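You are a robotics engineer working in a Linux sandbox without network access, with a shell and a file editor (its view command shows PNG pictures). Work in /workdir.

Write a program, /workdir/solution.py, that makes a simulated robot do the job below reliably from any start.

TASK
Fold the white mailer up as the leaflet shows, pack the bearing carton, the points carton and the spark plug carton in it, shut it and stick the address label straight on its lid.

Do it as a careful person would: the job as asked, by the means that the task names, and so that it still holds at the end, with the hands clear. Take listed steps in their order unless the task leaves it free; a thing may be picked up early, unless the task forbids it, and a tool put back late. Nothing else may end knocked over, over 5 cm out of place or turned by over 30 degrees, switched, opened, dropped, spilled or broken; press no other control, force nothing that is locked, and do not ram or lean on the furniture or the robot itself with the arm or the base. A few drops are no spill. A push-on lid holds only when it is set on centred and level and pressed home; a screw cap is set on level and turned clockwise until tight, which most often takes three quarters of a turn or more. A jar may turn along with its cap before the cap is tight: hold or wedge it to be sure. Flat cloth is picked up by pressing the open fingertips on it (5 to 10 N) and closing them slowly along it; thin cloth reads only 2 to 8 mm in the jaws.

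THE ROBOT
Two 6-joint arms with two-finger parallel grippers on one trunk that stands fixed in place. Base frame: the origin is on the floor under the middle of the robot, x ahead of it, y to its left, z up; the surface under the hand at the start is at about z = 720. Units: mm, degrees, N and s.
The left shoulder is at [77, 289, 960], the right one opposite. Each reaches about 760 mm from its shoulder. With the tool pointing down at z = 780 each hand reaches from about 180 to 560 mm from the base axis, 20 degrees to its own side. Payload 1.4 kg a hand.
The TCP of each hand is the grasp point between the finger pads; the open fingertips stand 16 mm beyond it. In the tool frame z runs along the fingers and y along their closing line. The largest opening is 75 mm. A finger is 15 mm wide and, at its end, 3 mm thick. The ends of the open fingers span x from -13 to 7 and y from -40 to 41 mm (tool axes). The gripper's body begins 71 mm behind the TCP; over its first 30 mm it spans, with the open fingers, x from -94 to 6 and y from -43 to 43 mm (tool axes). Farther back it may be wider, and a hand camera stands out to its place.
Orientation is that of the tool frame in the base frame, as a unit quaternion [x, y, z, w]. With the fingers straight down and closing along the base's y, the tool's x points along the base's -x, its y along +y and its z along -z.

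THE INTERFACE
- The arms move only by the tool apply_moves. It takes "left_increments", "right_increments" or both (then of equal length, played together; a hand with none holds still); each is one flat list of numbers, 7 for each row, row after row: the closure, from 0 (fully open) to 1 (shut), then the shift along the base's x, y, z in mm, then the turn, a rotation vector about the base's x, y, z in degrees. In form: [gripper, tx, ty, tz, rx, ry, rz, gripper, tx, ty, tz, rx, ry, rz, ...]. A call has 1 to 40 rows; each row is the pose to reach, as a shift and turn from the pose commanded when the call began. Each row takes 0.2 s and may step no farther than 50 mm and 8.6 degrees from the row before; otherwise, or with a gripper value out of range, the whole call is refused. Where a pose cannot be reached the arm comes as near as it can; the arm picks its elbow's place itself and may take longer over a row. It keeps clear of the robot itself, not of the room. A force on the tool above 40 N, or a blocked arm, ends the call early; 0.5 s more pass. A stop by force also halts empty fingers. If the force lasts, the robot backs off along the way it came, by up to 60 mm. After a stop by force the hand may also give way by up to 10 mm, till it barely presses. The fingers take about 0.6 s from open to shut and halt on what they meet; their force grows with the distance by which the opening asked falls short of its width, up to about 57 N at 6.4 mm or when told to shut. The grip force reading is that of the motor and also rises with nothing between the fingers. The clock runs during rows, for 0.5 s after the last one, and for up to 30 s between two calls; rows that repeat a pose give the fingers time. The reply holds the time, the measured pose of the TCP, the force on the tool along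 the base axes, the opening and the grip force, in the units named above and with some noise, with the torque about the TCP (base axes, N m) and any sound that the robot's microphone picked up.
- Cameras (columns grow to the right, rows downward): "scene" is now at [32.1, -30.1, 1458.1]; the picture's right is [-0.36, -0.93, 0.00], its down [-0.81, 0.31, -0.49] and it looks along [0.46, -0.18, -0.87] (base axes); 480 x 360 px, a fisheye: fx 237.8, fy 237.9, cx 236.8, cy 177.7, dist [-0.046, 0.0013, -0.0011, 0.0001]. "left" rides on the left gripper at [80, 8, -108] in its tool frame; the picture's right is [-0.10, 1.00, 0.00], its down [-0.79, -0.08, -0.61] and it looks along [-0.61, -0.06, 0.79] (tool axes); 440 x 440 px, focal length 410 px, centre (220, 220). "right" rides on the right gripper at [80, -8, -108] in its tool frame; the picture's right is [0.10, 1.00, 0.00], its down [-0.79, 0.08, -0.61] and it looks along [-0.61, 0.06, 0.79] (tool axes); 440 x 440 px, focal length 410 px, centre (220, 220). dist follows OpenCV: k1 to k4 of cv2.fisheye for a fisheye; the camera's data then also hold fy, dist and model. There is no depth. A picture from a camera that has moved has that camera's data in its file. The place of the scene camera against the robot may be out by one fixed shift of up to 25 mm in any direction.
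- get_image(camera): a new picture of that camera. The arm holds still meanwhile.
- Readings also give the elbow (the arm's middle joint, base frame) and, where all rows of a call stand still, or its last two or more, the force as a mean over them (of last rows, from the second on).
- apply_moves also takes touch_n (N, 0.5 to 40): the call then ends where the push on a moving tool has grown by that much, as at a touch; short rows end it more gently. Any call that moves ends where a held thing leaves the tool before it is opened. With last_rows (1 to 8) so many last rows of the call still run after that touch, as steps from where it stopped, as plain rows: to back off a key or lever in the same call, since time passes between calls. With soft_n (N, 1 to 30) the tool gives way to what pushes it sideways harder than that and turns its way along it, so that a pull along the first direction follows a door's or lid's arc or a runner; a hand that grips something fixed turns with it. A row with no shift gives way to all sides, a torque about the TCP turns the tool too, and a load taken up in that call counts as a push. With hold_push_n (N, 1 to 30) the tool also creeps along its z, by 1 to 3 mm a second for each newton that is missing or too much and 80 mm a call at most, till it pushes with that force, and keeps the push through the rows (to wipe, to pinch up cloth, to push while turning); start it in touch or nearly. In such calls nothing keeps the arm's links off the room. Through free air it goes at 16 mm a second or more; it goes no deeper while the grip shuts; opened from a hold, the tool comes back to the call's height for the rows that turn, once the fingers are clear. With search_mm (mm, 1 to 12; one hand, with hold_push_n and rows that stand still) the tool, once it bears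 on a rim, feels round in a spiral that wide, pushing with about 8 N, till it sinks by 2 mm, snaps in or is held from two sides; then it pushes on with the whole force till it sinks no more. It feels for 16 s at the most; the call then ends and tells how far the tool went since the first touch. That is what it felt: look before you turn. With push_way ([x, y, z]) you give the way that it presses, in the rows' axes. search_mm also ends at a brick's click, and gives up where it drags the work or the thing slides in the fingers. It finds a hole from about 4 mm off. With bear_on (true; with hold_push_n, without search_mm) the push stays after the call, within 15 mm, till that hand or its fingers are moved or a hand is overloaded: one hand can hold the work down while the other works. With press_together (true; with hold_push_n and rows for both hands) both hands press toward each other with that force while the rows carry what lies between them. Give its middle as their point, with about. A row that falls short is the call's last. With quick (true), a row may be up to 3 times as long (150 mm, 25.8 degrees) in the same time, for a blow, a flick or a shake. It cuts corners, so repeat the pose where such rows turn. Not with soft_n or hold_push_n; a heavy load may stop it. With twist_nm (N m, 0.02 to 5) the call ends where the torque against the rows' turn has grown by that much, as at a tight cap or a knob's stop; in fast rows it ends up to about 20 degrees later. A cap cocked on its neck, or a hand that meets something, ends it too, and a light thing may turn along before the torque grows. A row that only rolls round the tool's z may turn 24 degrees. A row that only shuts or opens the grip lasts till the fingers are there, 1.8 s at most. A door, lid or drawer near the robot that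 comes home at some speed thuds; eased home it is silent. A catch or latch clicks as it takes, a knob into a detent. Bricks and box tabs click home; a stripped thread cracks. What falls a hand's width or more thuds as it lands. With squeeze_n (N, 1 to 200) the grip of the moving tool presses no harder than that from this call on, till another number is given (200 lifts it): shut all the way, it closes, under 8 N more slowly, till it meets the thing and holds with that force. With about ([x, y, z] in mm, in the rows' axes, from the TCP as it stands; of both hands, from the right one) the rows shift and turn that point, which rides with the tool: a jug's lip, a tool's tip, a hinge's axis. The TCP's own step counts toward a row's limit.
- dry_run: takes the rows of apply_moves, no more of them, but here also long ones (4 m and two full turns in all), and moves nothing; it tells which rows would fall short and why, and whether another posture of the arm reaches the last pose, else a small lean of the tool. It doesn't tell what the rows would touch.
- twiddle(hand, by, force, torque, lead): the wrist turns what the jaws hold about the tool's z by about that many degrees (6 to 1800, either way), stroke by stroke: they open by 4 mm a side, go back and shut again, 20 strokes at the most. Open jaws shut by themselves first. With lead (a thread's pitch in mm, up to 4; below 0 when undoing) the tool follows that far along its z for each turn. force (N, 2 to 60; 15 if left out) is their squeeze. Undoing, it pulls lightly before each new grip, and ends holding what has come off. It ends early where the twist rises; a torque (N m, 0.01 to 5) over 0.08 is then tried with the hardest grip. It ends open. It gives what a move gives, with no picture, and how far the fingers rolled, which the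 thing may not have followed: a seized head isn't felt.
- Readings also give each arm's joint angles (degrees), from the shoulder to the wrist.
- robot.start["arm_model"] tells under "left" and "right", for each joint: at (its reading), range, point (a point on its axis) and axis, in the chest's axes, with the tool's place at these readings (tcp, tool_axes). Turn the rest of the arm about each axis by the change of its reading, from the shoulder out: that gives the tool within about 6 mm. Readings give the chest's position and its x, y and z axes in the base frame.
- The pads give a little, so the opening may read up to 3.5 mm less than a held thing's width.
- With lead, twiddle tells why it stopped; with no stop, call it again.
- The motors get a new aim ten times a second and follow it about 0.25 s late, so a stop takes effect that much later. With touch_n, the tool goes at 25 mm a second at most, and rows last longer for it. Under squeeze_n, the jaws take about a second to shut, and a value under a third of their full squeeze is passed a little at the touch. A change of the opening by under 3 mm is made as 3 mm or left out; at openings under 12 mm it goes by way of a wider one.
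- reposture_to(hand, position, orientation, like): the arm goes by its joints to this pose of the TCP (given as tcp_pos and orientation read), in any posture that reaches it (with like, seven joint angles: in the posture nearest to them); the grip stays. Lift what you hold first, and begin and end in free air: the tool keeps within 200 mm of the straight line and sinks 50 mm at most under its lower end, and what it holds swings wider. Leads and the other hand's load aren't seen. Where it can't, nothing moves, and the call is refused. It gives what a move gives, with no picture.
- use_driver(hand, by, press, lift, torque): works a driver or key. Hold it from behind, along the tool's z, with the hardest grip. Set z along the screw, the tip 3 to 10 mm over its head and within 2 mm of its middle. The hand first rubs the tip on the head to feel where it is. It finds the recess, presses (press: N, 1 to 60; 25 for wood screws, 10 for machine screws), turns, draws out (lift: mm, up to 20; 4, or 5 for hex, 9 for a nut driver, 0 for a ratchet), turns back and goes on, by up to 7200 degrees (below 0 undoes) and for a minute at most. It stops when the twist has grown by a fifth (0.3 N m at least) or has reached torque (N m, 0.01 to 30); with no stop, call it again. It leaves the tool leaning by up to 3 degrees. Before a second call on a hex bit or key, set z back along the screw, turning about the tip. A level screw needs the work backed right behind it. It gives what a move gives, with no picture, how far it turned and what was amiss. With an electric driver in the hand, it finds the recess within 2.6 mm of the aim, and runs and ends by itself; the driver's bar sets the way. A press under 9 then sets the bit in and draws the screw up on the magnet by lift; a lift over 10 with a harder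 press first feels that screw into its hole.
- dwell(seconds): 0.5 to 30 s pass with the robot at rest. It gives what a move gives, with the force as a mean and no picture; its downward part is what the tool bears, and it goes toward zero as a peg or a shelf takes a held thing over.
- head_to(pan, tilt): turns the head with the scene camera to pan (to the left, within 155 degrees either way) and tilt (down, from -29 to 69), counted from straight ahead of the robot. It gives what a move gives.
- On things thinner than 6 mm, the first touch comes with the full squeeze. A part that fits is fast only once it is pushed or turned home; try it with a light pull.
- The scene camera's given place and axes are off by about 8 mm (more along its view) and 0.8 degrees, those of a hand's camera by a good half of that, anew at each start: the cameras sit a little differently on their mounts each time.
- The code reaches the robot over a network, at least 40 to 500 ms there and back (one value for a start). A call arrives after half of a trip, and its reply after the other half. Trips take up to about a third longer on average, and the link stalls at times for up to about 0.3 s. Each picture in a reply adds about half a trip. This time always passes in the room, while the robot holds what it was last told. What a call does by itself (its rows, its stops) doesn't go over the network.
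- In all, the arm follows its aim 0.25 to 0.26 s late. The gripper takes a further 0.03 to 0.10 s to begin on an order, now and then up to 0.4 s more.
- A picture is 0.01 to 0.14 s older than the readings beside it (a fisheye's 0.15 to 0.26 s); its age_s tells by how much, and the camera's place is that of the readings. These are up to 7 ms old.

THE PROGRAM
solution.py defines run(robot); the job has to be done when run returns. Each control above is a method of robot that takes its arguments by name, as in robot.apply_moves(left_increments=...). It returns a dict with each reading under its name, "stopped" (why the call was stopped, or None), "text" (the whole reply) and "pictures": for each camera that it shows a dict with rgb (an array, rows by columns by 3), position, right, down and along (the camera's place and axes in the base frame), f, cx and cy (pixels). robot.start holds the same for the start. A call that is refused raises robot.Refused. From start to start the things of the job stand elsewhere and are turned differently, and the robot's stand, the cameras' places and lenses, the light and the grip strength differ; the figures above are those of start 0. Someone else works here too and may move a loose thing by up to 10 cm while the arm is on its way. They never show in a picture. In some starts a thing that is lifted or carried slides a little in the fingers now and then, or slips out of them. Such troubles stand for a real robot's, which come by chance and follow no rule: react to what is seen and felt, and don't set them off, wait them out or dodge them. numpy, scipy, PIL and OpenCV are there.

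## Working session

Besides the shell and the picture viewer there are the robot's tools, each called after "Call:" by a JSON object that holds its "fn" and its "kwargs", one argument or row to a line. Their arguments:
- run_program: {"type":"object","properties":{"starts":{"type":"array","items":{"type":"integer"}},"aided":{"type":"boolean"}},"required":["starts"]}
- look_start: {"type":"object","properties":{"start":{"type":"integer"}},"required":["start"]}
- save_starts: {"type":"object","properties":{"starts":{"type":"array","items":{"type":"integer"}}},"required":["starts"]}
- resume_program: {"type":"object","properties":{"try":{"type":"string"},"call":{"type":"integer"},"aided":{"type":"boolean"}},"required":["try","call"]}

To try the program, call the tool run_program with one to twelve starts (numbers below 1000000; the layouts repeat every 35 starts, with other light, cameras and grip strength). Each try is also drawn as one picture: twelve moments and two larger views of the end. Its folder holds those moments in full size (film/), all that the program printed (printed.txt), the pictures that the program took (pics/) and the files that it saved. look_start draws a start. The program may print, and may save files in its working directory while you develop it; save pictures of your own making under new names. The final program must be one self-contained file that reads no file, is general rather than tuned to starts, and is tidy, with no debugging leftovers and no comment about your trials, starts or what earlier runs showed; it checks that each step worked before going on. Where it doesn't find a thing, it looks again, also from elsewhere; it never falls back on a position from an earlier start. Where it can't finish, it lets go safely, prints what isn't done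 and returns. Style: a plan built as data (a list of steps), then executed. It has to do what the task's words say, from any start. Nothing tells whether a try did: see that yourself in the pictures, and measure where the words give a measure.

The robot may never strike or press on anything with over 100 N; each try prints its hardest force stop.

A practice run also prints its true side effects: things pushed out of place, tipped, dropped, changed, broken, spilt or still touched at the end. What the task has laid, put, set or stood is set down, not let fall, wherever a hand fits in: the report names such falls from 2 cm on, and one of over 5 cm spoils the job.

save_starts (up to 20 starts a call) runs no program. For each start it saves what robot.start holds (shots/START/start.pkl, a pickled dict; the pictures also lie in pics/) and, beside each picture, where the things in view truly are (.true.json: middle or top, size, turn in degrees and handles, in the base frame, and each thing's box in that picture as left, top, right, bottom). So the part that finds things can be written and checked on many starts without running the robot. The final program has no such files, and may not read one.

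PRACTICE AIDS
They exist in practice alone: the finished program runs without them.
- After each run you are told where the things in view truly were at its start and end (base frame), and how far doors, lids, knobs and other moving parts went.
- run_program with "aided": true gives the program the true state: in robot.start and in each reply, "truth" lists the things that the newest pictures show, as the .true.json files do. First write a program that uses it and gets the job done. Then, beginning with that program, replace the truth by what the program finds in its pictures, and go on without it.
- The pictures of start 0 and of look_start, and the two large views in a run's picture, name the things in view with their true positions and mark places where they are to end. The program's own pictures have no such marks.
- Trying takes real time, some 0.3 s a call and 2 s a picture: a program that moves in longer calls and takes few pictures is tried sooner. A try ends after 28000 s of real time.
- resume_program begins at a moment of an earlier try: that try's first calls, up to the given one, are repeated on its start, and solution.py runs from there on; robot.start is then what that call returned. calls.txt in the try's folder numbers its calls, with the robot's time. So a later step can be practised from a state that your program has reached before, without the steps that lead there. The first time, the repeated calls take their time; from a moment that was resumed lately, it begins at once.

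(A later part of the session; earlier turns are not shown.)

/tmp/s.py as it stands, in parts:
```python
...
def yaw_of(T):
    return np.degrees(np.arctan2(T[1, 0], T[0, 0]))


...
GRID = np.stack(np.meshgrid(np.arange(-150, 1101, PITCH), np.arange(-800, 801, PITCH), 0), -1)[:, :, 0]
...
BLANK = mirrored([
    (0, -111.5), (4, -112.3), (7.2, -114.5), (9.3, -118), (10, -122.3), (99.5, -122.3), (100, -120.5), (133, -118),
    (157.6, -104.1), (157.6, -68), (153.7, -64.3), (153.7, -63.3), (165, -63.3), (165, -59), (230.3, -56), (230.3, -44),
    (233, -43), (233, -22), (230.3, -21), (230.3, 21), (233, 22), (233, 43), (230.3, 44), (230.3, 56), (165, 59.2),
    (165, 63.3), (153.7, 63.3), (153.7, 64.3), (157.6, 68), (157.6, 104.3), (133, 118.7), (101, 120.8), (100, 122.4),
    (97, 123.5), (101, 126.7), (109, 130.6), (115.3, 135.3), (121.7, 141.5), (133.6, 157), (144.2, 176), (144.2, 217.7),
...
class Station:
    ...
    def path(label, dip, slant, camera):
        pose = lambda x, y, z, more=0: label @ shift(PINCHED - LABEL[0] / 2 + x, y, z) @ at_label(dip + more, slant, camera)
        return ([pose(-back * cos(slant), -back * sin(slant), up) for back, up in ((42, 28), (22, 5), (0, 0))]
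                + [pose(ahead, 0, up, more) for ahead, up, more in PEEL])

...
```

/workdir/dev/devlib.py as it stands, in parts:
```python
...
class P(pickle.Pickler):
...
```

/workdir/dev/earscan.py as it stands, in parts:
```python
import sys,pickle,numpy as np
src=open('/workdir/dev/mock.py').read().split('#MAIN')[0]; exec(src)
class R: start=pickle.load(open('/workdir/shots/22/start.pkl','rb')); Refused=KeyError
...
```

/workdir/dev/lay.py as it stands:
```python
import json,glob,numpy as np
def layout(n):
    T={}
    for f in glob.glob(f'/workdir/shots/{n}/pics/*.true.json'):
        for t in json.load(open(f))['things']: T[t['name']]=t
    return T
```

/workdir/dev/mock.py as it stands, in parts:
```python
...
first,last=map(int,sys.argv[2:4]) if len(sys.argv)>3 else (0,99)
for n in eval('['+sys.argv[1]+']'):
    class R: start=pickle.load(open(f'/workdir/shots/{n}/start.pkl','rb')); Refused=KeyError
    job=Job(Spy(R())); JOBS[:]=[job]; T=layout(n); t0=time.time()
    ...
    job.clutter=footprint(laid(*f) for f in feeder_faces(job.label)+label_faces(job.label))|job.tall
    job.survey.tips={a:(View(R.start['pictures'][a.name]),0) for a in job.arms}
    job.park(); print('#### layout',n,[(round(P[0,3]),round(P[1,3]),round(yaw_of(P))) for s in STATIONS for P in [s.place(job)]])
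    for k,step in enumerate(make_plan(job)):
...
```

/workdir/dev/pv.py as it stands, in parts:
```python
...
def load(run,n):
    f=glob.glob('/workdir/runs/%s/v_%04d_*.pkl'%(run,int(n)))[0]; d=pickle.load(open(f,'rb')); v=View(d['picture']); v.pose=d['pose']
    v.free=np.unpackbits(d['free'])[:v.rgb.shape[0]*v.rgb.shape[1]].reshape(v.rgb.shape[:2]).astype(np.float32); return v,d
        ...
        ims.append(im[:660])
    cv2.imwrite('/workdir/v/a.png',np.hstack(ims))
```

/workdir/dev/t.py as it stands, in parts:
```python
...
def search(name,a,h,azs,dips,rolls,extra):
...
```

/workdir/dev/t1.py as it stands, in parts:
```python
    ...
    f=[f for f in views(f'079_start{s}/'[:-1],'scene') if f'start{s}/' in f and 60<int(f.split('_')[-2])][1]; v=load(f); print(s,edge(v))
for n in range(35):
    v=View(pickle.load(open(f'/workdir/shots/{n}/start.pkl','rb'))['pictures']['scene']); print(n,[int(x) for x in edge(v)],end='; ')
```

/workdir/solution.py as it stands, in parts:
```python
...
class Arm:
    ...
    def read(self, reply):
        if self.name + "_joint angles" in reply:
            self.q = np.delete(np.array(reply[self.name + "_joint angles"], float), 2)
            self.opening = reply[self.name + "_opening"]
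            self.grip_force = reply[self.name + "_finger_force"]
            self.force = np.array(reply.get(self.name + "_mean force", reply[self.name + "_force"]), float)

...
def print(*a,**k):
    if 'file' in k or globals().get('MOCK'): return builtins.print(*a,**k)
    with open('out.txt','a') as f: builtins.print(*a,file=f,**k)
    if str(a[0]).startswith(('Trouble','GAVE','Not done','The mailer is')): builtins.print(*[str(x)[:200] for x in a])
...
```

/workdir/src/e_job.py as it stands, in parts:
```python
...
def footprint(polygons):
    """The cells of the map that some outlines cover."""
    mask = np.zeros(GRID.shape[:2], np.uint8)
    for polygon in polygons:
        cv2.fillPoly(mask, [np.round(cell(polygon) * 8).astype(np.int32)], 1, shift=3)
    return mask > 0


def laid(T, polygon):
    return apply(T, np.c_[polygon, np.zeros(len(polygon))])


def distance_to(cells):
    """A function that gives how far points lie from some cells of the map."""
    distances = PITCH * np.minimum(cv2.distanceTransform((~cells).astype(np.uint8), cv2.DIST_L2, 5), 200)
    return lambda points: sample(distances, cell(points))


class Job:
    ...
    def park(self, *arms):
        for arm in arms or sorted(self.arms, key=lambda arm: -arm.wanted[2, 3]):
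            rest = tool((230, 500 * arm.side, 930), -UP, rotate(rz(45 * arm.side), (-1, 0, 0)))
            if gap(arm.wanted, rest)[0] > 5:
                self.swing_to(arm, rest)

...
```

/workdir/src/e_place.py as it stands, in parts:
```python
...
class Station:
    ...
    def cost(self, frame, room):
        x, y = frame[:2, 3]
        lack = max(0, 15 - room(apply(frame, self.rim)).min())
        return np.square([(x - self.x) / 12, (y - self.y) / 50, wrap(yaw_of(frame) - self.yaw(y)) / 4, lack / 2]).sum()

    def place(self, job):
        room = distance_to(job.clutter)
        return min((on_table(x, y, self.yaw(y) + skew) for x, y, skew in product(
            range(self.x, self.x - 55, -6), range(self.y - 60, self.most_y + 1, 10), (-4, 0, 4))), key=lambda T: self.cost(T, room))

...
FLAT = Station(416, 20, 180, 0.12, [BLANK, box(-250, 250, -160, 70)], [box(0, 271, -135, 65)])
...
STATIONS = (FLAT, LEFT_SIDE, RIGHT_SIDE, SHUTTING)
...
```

View /workdir/runs/105_start52/film.png

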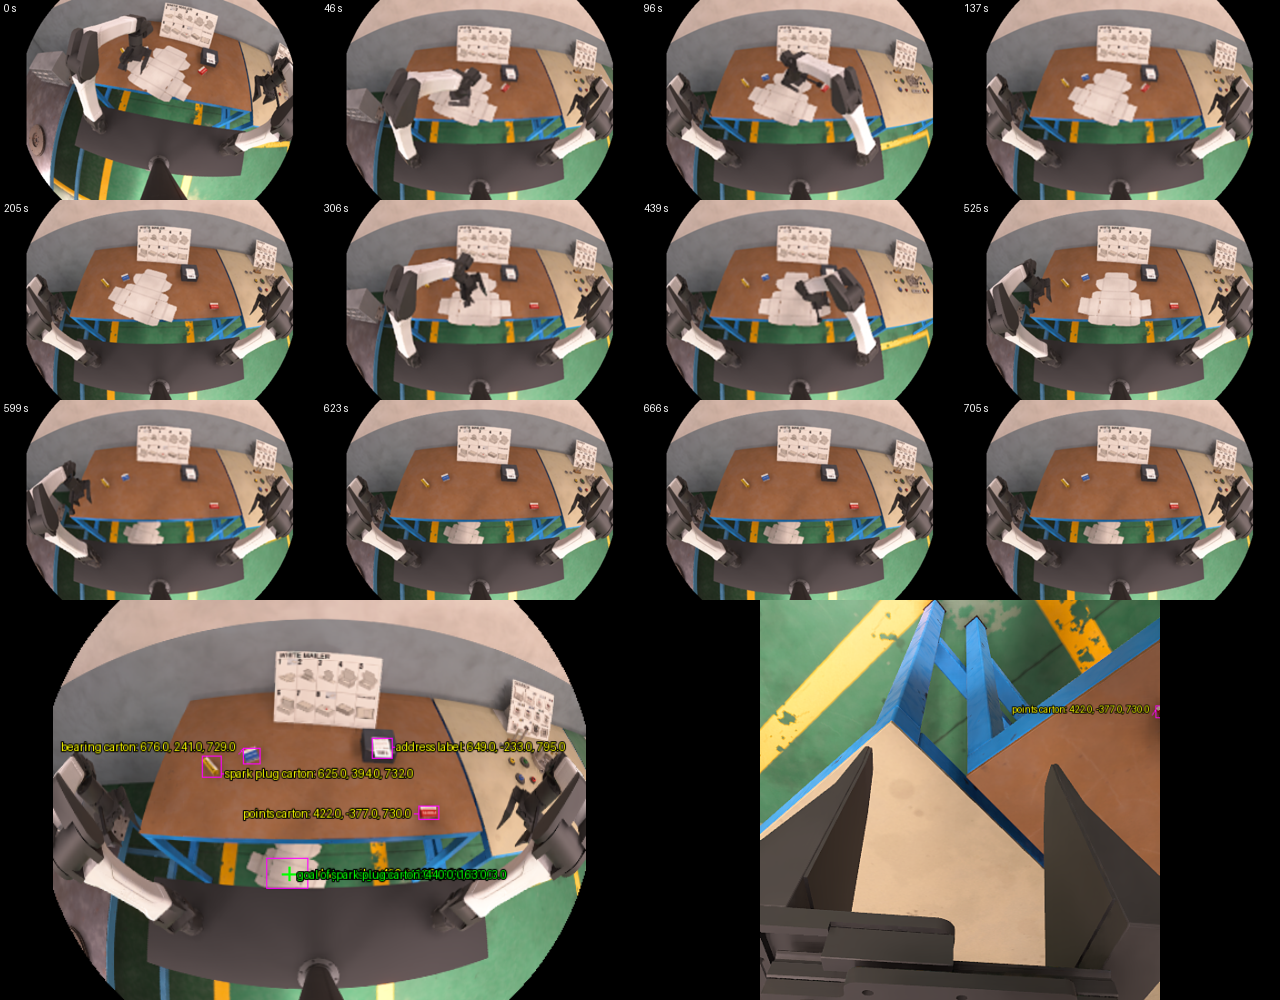

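```bash
cd /workdir; cat > /tmp/edge.py <<'E'
import sys,glob,pickle,re,numpy as np
sys.path.insert(0,'/workdir/dev')
G={'__name__':'sol'}; exec(compile(open('/workdir/solution.py').read(),'solution.py','exec'),G)
class Any:
    def __init__(s,*a,**k): pass
class U(pickle.Unpickler):
    def persistent_load(s,pid): return None if pid=='spy' else G[pid[4:]]
seen={}
for d in sorted(glob.glob('/workdir/runs/*_start*'),reverse=True):
    n=int(d.split('start')[1])%35
    if n in seen: continue
    f=glob.glob(d+'/ck_s3.pkl') or glob.glob(d+'/ck_s2.pkl')
    if not f: continue
    try: job,_=U(open(f[0],'rb')).load()
    except Exception as e: continue
    GR=G['GRID']; t=job.table
    row=lambda y:GR[...,0][t&(np.abs(GR[...,1]-y)<3)].min()
    tall=GR[job.tall&(np.abs(GR[...,1]-50)<250)]
    seen[n]='%2d %s edge %3.0f %3.0f %3.0f | leaflet x %s | mailer %s %.0f'%(n,d[-11:],row(-100),row(0),row(200),tall[:,0].min().round() if len(tall) else None,job.frame[:2,3].round(),G['yaw_of'](job.frame))
    pickle.dump(dict(table=job.table,tall=job.tall,clutter=job.clutter,label=job.label),open('/workdir/dev/map_%d.pkl'%n,'wb'))
for n in sorted(seen): print(seen[n])
E
python3 /tmp/edge.py
python3 - <<'E'
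import glob,re
for d in sorted(glob.glob('/workdir/runs/10[345]_start*')):
    t=open(d+'/out.txt').read()
    m=re.search(r'== 7 .*?(?=== 8|\Z)',t,re.S)
    if not m: continue
    s=m.group(0); at=re.findall(r'at \[ ?(-?\d+) +(-?\d+)\] (-?[\d.]+)',re.sub(r'\. ?(?=[ \]])','',s))
    print(d[-11:],at[-1] if at else '',re.findall(r'prise press (\S+ \S+)',s)[:1],[(a,b) for a,b in re.findall(r'caught l \[(.*?)\].* (w\d+ g\d+)',s)][:2],re.findall(r'prised.*Llidwing=(-?\d+)',s))
E
```

```text
 0 105_start35 edge 250 250 255 | leaflet x 755.0 | mailer [413.  16.] -88
 1 /098_start1 edge 245 245 250 | leaflet x 755.0 | mailer [411.  44.] -90
 2 /098_start2 edge 245 245 245 | leaflet x 735.0 | mailer [416.  22.] -91
 3 /079_start3 edge 245 245 245 | leaflet x 765.0 | mailer [411.  10.] -85
 4 /098_start4 edge 190 190 190 | leaflet x 700.0 | mailer [401.  23.] -87
 5 /098_start5 edge 240 240 240 | leaflet x 710.0 | mailer [409.  21.] -91
 6 /088_start6 edge 205 205 205 | leaflet x 685.0 | mailer [407.   1.] -95
 7 /098_start7 edge 255 255 255 | leaflet x 735.0 | mailer [412.  13.] -88
 8 /079_start8 edge 190 190 190 | leaflet x 715.0 | mailer [404.  19.] -90
 9 /098_start9 edge 255 255 255 | leaflet x 775.0 | mailer [416.  22.] -91
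10 105_start45 edge 190 185 185 | leaflet x 705.0 | mailer [401.  19.] -91
11 105_start46 edge 205 205 205 | leaflet x 725.0 | mailer [413.  67.] -82
12 098_start12 edge 190 190 190 | leaflet x 705.0 | mailer [409.  48.] -86
13 098_start13 edge 185 185 190 | leaflet x 665.0 | mailer [392. 150.] -73
14 088_start14 edge 165 165 170 | leaflet x 665.0 | mailer [410. 140.] -75
15 105_start50 edge 300 300 300 | leaflet x 795.0 | mailer [413.  16.] -93
16 098_start16 edge 245 245 245 | leaflet x 765.0 | mailer [408.  23.] -93
17 105_start52 edge 340 335 335 | leaflet x 820.0 | mailer [414.  29.] -92
18 083_start18 edge 295 295 300 | leaflet x 795.0 | mailer [431.  22.] -89
19 104_start19 edge 290 290 295 | leaflet x 815.0 | mailer [418.  13.] -89
20 079_start20 edge 195 195 195 | leaflet x 705.0 | mailer [404. 118.] -77
21 088_start21 edge 310 305 305 | leaflet x 815.0 | mailer [423.  20.] -87
22 104_start22 edge 290 290 290 | leaflet x 810.0 | mailer [395.  33.] -95
23 105_start58 edge 195 195 195 | leaflet x 740.0 | mailer [416.  47.] -86
24 103_start24 edge 195 195 200 | leaflet x 735.0 | mailer [414.  42.] -89
26 105_start61 edge 195 195 200 | leaflet x 685.0 | mailer [403. 161.] -70
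27 105_start62 edge 305 305 305 | leaflet x 835.0 | mailer [411.  34.] -90
28 104_start28 edge 260 260 260 | leaflet x 800.0 | mailer [416.  24.] -92
29 105_start64 edge 200 200 200 | leaflet x 745.0 | mailer [417.  22.] -91
30 105_start65 edge 195 195 195 | leaflet x 730.0 | mailer [414.  17.] -92
31 105_start66 edge 255 255 255 | leaflet x 750.0 | mailer [411.  16.] -89
32 104_start32 edge 295 295 300 | leaflet x 790.0 | mailer [416.  37.] -88
33 103_start33 edge 190 190 190 | leaflet x 700.0 | mailer [404.  60.] -85
34 105_start69 edge 190 190 190 | leaflet x 645.0 | mailer [383. -44.] -100
103_start10 ('412', '52', '-88.5') [] [('-116.9  189.2    3.1', 'w51 g10')] ['32']
103_start22 ('424', '141', '-81.7') [] [('-116.6  187.7    3.1', 'w54 g10')] ['32']
103_start23 ('426', '56', '-87.4') [] [('-115.3  189.1    5.3', 'w56 g10')] ['32']
103_start24 ('417', '49', '-91.1') [] [('-117.9  188.8    7.1', 'w54 g9')] ['32']
103_start26 ('392', '11', '-91.0') [] [('-117.2  189.     5.5', 'w56 g11')] ['32']
103_start28 ('437', '31', '-99.6') [] [('-117.   193.5    6.3', 'w57 g11'), ('-120.8  192.5    6.3', 'w49 g16')] []
103_start29 ('412', '26', '-95.1') [] [('-117.9  191.1    6.7', 'w51 g9')] ['32']
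103_start30 ('415', '24', '-94.6') [] [('-117.7  190.9    6.8', 'w53 g10')] ['32']
103_start31 ('422', '25', '-89.9') [] [('-117.4  189.3    7.5', 'w57 g10')] ['32']
103_start32 ('426', '45', '-90.5') [] [('-116.1  189.8    5.9', 'w56 g10')] ['32']
103_start33 ('407', '65', '-86.9') [] [('-116.6  186.7    4.2', 'w55 g10')] ['32']
103_start34 ('392', '-37', '-99.6') [] [('-118.7  187.6    1.9', 'w50 g17')] ['34']
104_start11 ('416', '71', '-84.6') ['19.7 -26'] [('-117.5  189.7    5.6', 'w54 g13')] ['33']
104_start19 ('412', '14', '-89.5') ['15.7 -34'] [('-118.   189.5    7.1', 'w53 g12')] ['32']
104_start22 ('394', '32', '-94.7') ['16.5 -30'] [('-118.8  187.6    3.5', 'w50 g10')] ['32']
104_start23 ('406', '44', '-86.9') ['18.2 -26'] [('-118.2  189.1    5.4', 'w50 g14')] ['32']
104_start26 ('390', '9', '-91.3') ['18.2 -30'] [('-116.9  186.6    5. ', 'w58 g10')] ['32']
104_start28 ('419', '26', '-93.1') ['15.9 -34'] [('-116.1  188.4    6.1', 'w58 g10')] ['33']
104_start31 ('414', '20', '-90.2') ['16.7 -34'] [('-117.1  189.5    8.1', 'w54 g11')] ['33']
104_start32 ('418', '40', '-89.8') ['16.4 -30'] [('-115.7  188.2    5.6', 'w58 g10')] ['32']
105_start35 ('419', '18', '-91.1') ['15.8 -34'] [('-117.2  190.4    5.5', 'w58 g10')] ['33']
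105_start45 ('401', '14', '-92.6') ['16.2 -30'] [('-118.   185.8    1.4', 'w50 g11'), ('-127.6  189.3    2.7', 'w0 g41')] ['0', '0', '0', '0', '0']
105_start46 ('419', '76', '-86.5') ['19.2 -26'] [('-116.7  190.7    4.6', 'w56 g12')] ['33']
105_start50 ('415', '17', '-90.6') ['15.9 -34'] [('-121.4  190.4    6.8', 'w50 g12')] ['32']
105_start58 ('422', '53', '-87.9') ['16.6 -30'] [('-120.1  188.8    4.5', 'w50 g12')] ['32']
105_start61 ('402', '164', '-72.7') ['22.7 -18'] [('-118.1  188.7    4. ', 'w50 g15')] ['32']
105_start62 ('423', '37', '-91.3') ['16.3 -30'] [('-114.6  190.8    5.2', 'w58 g10')] ['33']
105_start64 ('413', '20', '-89.7') ['16.4 -34'] [('-116.5  187.7    5.3', 'w57 g10')] ['33']
105_start65 ('413', '21', '-90.2') ['15.6 -34'] [('-118.1  189.     5.7', 'w56 g10')] ['32']
105_start66 ('415', '19', '-89.8') ['16.9 -34'] [('-117.5  188.5    7.2', 'w55 g11')] ['32']
105_start69 ('384', '-39', '-102.5') ['13.2 -38'] [('-123.3  190.6    5. ', 'w39 g10'), ('-130.8  191.2    5.1', 'w0 g2')] ['0', '0', '0', '0', '0']
```

```bash
cd /workdir; python3 - <<'E'
import glob,re
for step in (5,7,4,3):
  print('STEP',step)
  for d in sorted(glob.glob('/workdir/runs/10[345]_start*')+glob.glob('/workdir/runs/098*')):
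    t=open(d+'/out.txt').read()
    m=re.search(r'== %d .*?(?=== %d|\Z)'%(step,step+1),t,re.S)
    if not m: continue
    s=m.group(0); out=[]
    for a in re.finditer(r'(?:prise press (\S+) (\S+)\n.*?)?caught . \[(.*?)\] F\[(.*?)\] w(\d+) g(\d+).*?prised . \[(.*?)\] F\[(.*?)\] w(\d+) g(\d+)',s,re.S):
        out.append('%s/%s z%s F%s w%s g%s>w%s'%(a[1],a[2],a[3].split()[2],a[4].split()[2],a[5],a[6],a[9]))
    if step in (5,7) and d[-11:-8]!='098' or len(out)>1: print(' ',d[-11:],' | '.join(out))
E
```

```text
STEP 5
  /098_start1 None/None z1.1 F25.3 w64 g24>w56
  098_start13 None/None z0.7 F26.1 w62 g24>w0 | None/None z0.6 F28.9 w61 g28>w57
  /098_start2 None/None z-0.9 F25.1 w57 g25>w56
  /098_start4 None/None z1.9 F26.1 w57 g29>w53
  /098_start5 None/None z1.8 F26.4 w58 g26>w56
  /098_start7 None/None z3. F27.4 w64 g26>w0 | None/None z2.5 F29.7 w65 g31>w56
  /098_start9 None/None z3.5 F27.6 w64 g25>w0 | None/None z4. F27.1 w58 g31>w56
  103_start10 None/None z2.2 F26.6 w57 g24>w56
  103_start22 None/None z2.2 F26.2 w58 g28>w56
  103_start23 None/None z2.6 F27.2 w57 g28>w56
  103_start24 None/None z4. F27.9 w65 g25>w0 | None/None z4. F27.9 w64 g26>w57
  103_start26 None/None z3.2 F27.4 w65 g24>w57
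  103_start28 None/None z3.3 F26.5 w64 g26>w0 | None/None z2.5 F29.4 w60 g33>w56
  103_start29 None/None z3.4 F27.7 w60 g27>w56
  103_start30 None/None z3.4 F26.9 w61 g26>w56
  103_start31 None/None z4.6 F28.9 w64 g30>w56
  103_start32 None/None z4.1 F27.4 w65 g28>w56
  103_start33 None/None z3.1 F27.4 w64 g27>w0 | None/None z3.5 F27. w60 g27>w56
  103_start34 None/None z1.6 F26.3 w57 g28>w56
  104_start10 22.0/20 z2.5 F22.4 w61 g14>w0 | 22.0/20 z2.9 F21.1 w59 g16>w0 | 22.0/20 z4. F23.9 w48 g19>w0
  104_start11 22.0/20 z3.2 F22. w65 g14>w57
  104_start19 22.0/20 z3.3 F21.5 w72 g16>w0 | 22.0/20 z4. F21.3 w66 g16>w56
  104_start22 22.0/20 z2.9 F21. w64 g12>w0 | 22.0/20 z3. F21.6 w59 g16>w57
  104_start23 22.0/20 z4.4 F22.7 w63 g15>w0 | 22.0/20 z4.4 F23.1 w59 g17>w57
  104_start26 22.0/20 z3.8 F22.5 w64 g15>w57
  104_start28 22.0/20 z3.8 F21.3 w64 g15>w56
  104_start29 22.0/20 z4.6 F22.1 w64 g12>w0 | 22.0/20 z4.8 F23.2 w59 g17>w0 | 22.0/20 z5.8 F24.9 w49 g19>w0
  104_start31 22.0/20 z5.7 F22.9 w64 g15>w0 | 22.0/20 z5.4 F23.4 w66 g16>w56
  104_start32 22.0/20 z4.6 F21.7 w64 g15>w57
  105_start35 29.0/0 z3.7 F27.4 w66 g26>w0 | 29.0/0 z3.6 F27.3 w64 g28>w56
  105_start45 29.0/0 z-0.5 F25.9 w0 g30>w0 | 29.0/0 z-0.2 F24.3 w60 g32>w0 | 29.0/0 z0.4 F25. w55 g24>w53
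  105_start46 29.0/0 z2.6 F27.1 w65 g24>w0 | 29.0/0 z3. F29. w61 g29>w57
  105_start50 29.0/0 z3.6 F27.3 w60 g26>w57
  105_start52 29.0/0 z-3.3 F21.5 w47 g24>w0
  105_start58 29.0/0 z1.1 F24.3 w58 g27>w56
  105_start61 29.0/0 z2.2 F28.3 w63 g24>w57
  105_start62 29.0/0 z1.5 F25.8 w57 g27>w56
  105_start64 29.0/0 z2.9 F26.4 w62 g26>w57
  105_start65 29.0/0 z2.7 F26.5 w57 g29>w55
  105_start66 29.0/0 z4.4 F28.2 w63 g29>w57
  105_start69 29.0/0 z2.9 F25.6 w56 g26>w55
STEP 7
  /098_start1 None/None z3.8 F18.4 w57 g12>w47
  /098_start2 None/None z-0.7 F16.9 w60 g9>w48
  /098_start4 None/None z3.3 F17. w55 g12>w48
  /098_start5 None/None z5.8 F17.2 w57 g11>w47
  /098_start7 None/None z8.6 F20.3 w59 g13>w48
  /098_start9 None/None z7.5 F18.7 w56 g11>w48
  103_start10 None/None z3.1 F18. w51 g10>w47
  103_start22 None/None z3.1 F19.2 w54 g10>w47
  103_start23 None/None z5.3 F18.5 w56 g10>w47
  103_start24 None/None z7.1 F19.5 w54 g9>w48
  103_start26 None/None z5.5 F18.5 w56 g11>w48
  103_start28 
  103_start29 None/None z6.7 F18.1 w51 g9>w47
  103_start30 None/None z6.8 F17.5 w53 g10>w47
  103_start31 None/None z7.5 F19.9 w57 g10>w47
  103_start32 None/None z5.9 F17.4 w56 g10>w48
  103_start33 None/None z4.2 F18.9 w55 g10>w48
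  103_start34 None/None z1.9 F18.5 w50 g17>w47
  104_start11 19.7/-26 z5.6 F18.8 w54 g13>w47
  104_start19 15.7/-34 z7.1 F16. w53 g12>w47
  104_start22 16.5/-30 z3.5 F14.1 w50 g10>w47
  104_start23 18.2/-26 z5.4 F17.5 w50 g14>w46
  104_start26 18.2/-30 z5. F17.9 w58 g10>w48
  104_start28 15.9/-34 z6.1 F15.4 w58 g10>w48
  104_start31 16.7/-34 z8.1 F17. w54 g11>w48
  104_start32 16.4/-30 z5.6 F16.1 w58 g10>w46
  105_start35 15.8/-34 z5.5 F15.9 w58 g10>w47
  105_start45 16.2/-30 z1.4 F14.5 w50 g11>w0 | 16.2/-30 z2.7 F12.5 w0 g41>w0 | 16.0/-30 z2.6 F13.9 w41 g10>w0 | 16.0/-30 z3. F12.4 w0 g5>w0 | 15.8/-30 z2.2 F14.9 w44 g10>w1
  105_start46 19.2/-26 z4.6 F19.2 w56 g12>w48
  105_start50 15.9/-34 z6.8 F15.2 w50 g12>w47
  105_start58 16.6/-30 z4.5 F14.9 w50 g12>w48
  105_start61 22.7/-18 z4. F21.9 w50 g15>w48
  105_start62 16.3/-30 z5.2 F16. w58 g10>w46
  105_start64 16.4/-34 z5.3 F16.3 w57 g10>w47
  105_start65 15.6/-34 z5.7 F13.9 w56 g10>w47
  105_start66 16.9/-34 z7.2 F16.1 w55 g11>w48
  105_start69 13.2/-38 z5. F12.5 w39 g10>w0 | 13.3/-38 z5.1 F10.7 w0 g2>w0 | 13.3/-38 z4.1 F11.9 w40 g10>w0 | 13.3/-38 z5.5 F10.6 w0 g5>w0 | 13.4/-38 z4.2 F13.2 w42 g8>w0
STEP 4
STEP 3
```

```bash
cd /workdir/dev; python3 - <<'E'
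s=open('mock.py').read()
s=s.replace("    job.survey.tips={a:","    if os.path.exists('/workdir/dev/map_%d.pkl'%n): vars(job).update(pickle.load(open('/workdir/dev/map_%d.pkl'%n,'rb')))\n    job.survey.tips={a:")
open('mock.py','w').write(s)
E
cat > /tmp/st.py <<'E'
import sys; sys.argv=['x','24']
src=open('/workdir/dev/mock.py').read(); head,main=src.split('#MAIN'); exec(head)
setup=main.split("for n in eval('['+sys.argv[1]+']'):\n")[1].split("    job.park()")[0]
import textwrap
tiles=[]
for n in eval(os.environ.get('LS','range(35)')):
    exec(textwrap.dedent(setup)); room=distance_to(job.clutter)
    print(n,*['(%3.0f %3.0f %4.0f c%.0f)'%(P[0,3],P[1,3],yaw_of(P),s.cost(P,room) if 'table' not in s.cost.__code__.co_varnames else 0) for s in STATIONS for P in [s.place(job)]])
    im=np.zeros(GRID.shape[:2]+(3,),np.uint8); im[job.table]=(60,90,140); im[job.clutter]=(0,0,255)
    im[footprint([laid(FLAT.place(job),BLANK)])]+=np.uint8(100); im=cv2.resize(im,None,fx=1.5,fy=1.5,interpolation=0); cv2.putText(im,str(n),(5,20),0,0.6,(255,255,255)); tiles.append(im)
while len(tiles)%4: tiles.append(0*tiles[0])
cv2.imwrite('/workdir/v/a.png',np.vstack([np.hstack(tiles[i:i+4]) for i in range(0,min(len(tiles),8),4)]))
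E
LS="[34,13,14,26,6,10,20,17]+[n for n in range(35) if n not in (34,13,14,26,6,10,20,17)]" python3 /tmp/st.py
```

```text
34 (386 -40 -101 c9) (415  10  -90 c0) (389  90  -88 c3) (440   0  -90 c0)
13 (404 160  -73 c9) (415  10  -90 c0) (395  50  -89 c1) (440   0  -90 c0)
14 (410 140  -76 c6) (415  10  -90 c0) (395  70  -88 c1) (440   0  -90 c0)
26 (416 160  -69 c9) (415  10  -90 c0) (395 100  -87 c3) (440   0  -90 c0)
6 (416   0  -92 c0) (409  40  -88 c1) (389 130  -86 c6) (440  30  -90 c0)
10 (404  20  -90 c1) (415  10  -90 c0) (395  30  -89 c0) (440   0  -90 c0)
20 (404 120  -78 c6) (415  90  -84 c3) (389 210  -84 c17) (440  70  -90 c2)
17 (416  20  -90 c0) (415  10  -90 c0) (395   0  -90 c0) (440   0  -90 c0)
0 (416  20  -90 c0) (415  10  -90 c0) (395  10  -90 c0) (440   0  -90 c0)
1 (416  40  -88 c0) (415  40  -88 c0) (395 130  -90 c7) (440  20  -90 c0)
2 (416  20  -90 c0) (415  10  -90 c0) (389  50  -89 c1) (440   0  -90 c0)
3 (416  20  -90 c0) (415  10  -90 c0) (395  10  -90 c0) (440   0  -90 c0)
4 (410  20  -90 c0) (415  10  -90 c0) (395  90  -88 c3) (440   0  -90 c0)
5 (410  20  -90 c0) (415  10  -90 c0) (395  10  -90 c0) (440   0  -90 c0)
7 (416  20  -90 c0) (415  10  -90 c0) (389 100  -87 c4) (440   0  -90 c0)
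8 (416  20  -90 c0) (415  10  -90 c0) (389  40  -89 c1) (440   0  -90 c0)
9 (416  20  -90 c0) (415  10  -90 c0) (383  70  -88 c2) (440   0  -90 c0)
11 (416  70  -84 c1) (415  30  -88 c0) (389 150  -86 c8) (440   0  -90 c0)
12 (410  50  -86 c1) (415  30  -88 c0) (395 140  -86 c7) (440   0  -90 c0)
15 (416  20  -90 c0) (415  10  -90 c0) (395  20  -90 c0) (440   0  -90 c0)
16 (416  20  -90 c0) (415  10  -90 c0) (395  40  -89 c0) (440   0  -90 c0)
18 (416  20  -90 c0) (415  10  -90 c0) (395  50  -89 c1) (440   0  -90 c0)
19 (416  20  -90 c0) (415  10  -90 c0) (395  90  -88 c3) (440   0  -90 c0)
21 (416  20  -90 c0) (415  30  -88 c0) (395 100  -87 c3) (440   0  -90 c0)
22 (398  30  -93 c4) (415 100  -83 c3) (395 220  -84 c18) (440  70  -90 c2)
23 (416  50  -86 c0) (415  10  -90 c0) (395 130  -86 c6) (440   0  -90 c0)
24 (416  40  -88 c0) (415  20  -89 c0) (395 130  -86 c6) (440   0  -90 c0)
25 (410  20  -90 c0) (415  10  -90 c0) (395  90  -88 c3) (440   0  -90 c0)
27 (416  30  -89 c0) (415  10  -90 c0) (395 110  -87 c4) (440   0  -90 c0)
28 (416  20  -90 c0) (415  10  -90 c0) (389  50  -93 c2) (440   0  -90 c0)
29 (416  20  -90 c0) (415  10  -90 c0) (389  50  -89 c1) (440   0  -90 c0)
30 (416  20  -90 c0) (415  10  -90 c0) (389  70  -88 c2) (440   0  -90 c0)
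31 (416  20  -90 c0) (415  10  -90 c0) (395  50  -89 c1) (440   0  -90 c0)
32 (416  30  -89 c0) (415  10  -90 c0) (377  10  -94 c3) (440  50  -90 c1)
33 (404  60  -85 c2) (409 110  -82 c4) (389 200  -88 c16) (434  90  -90 c3)
```

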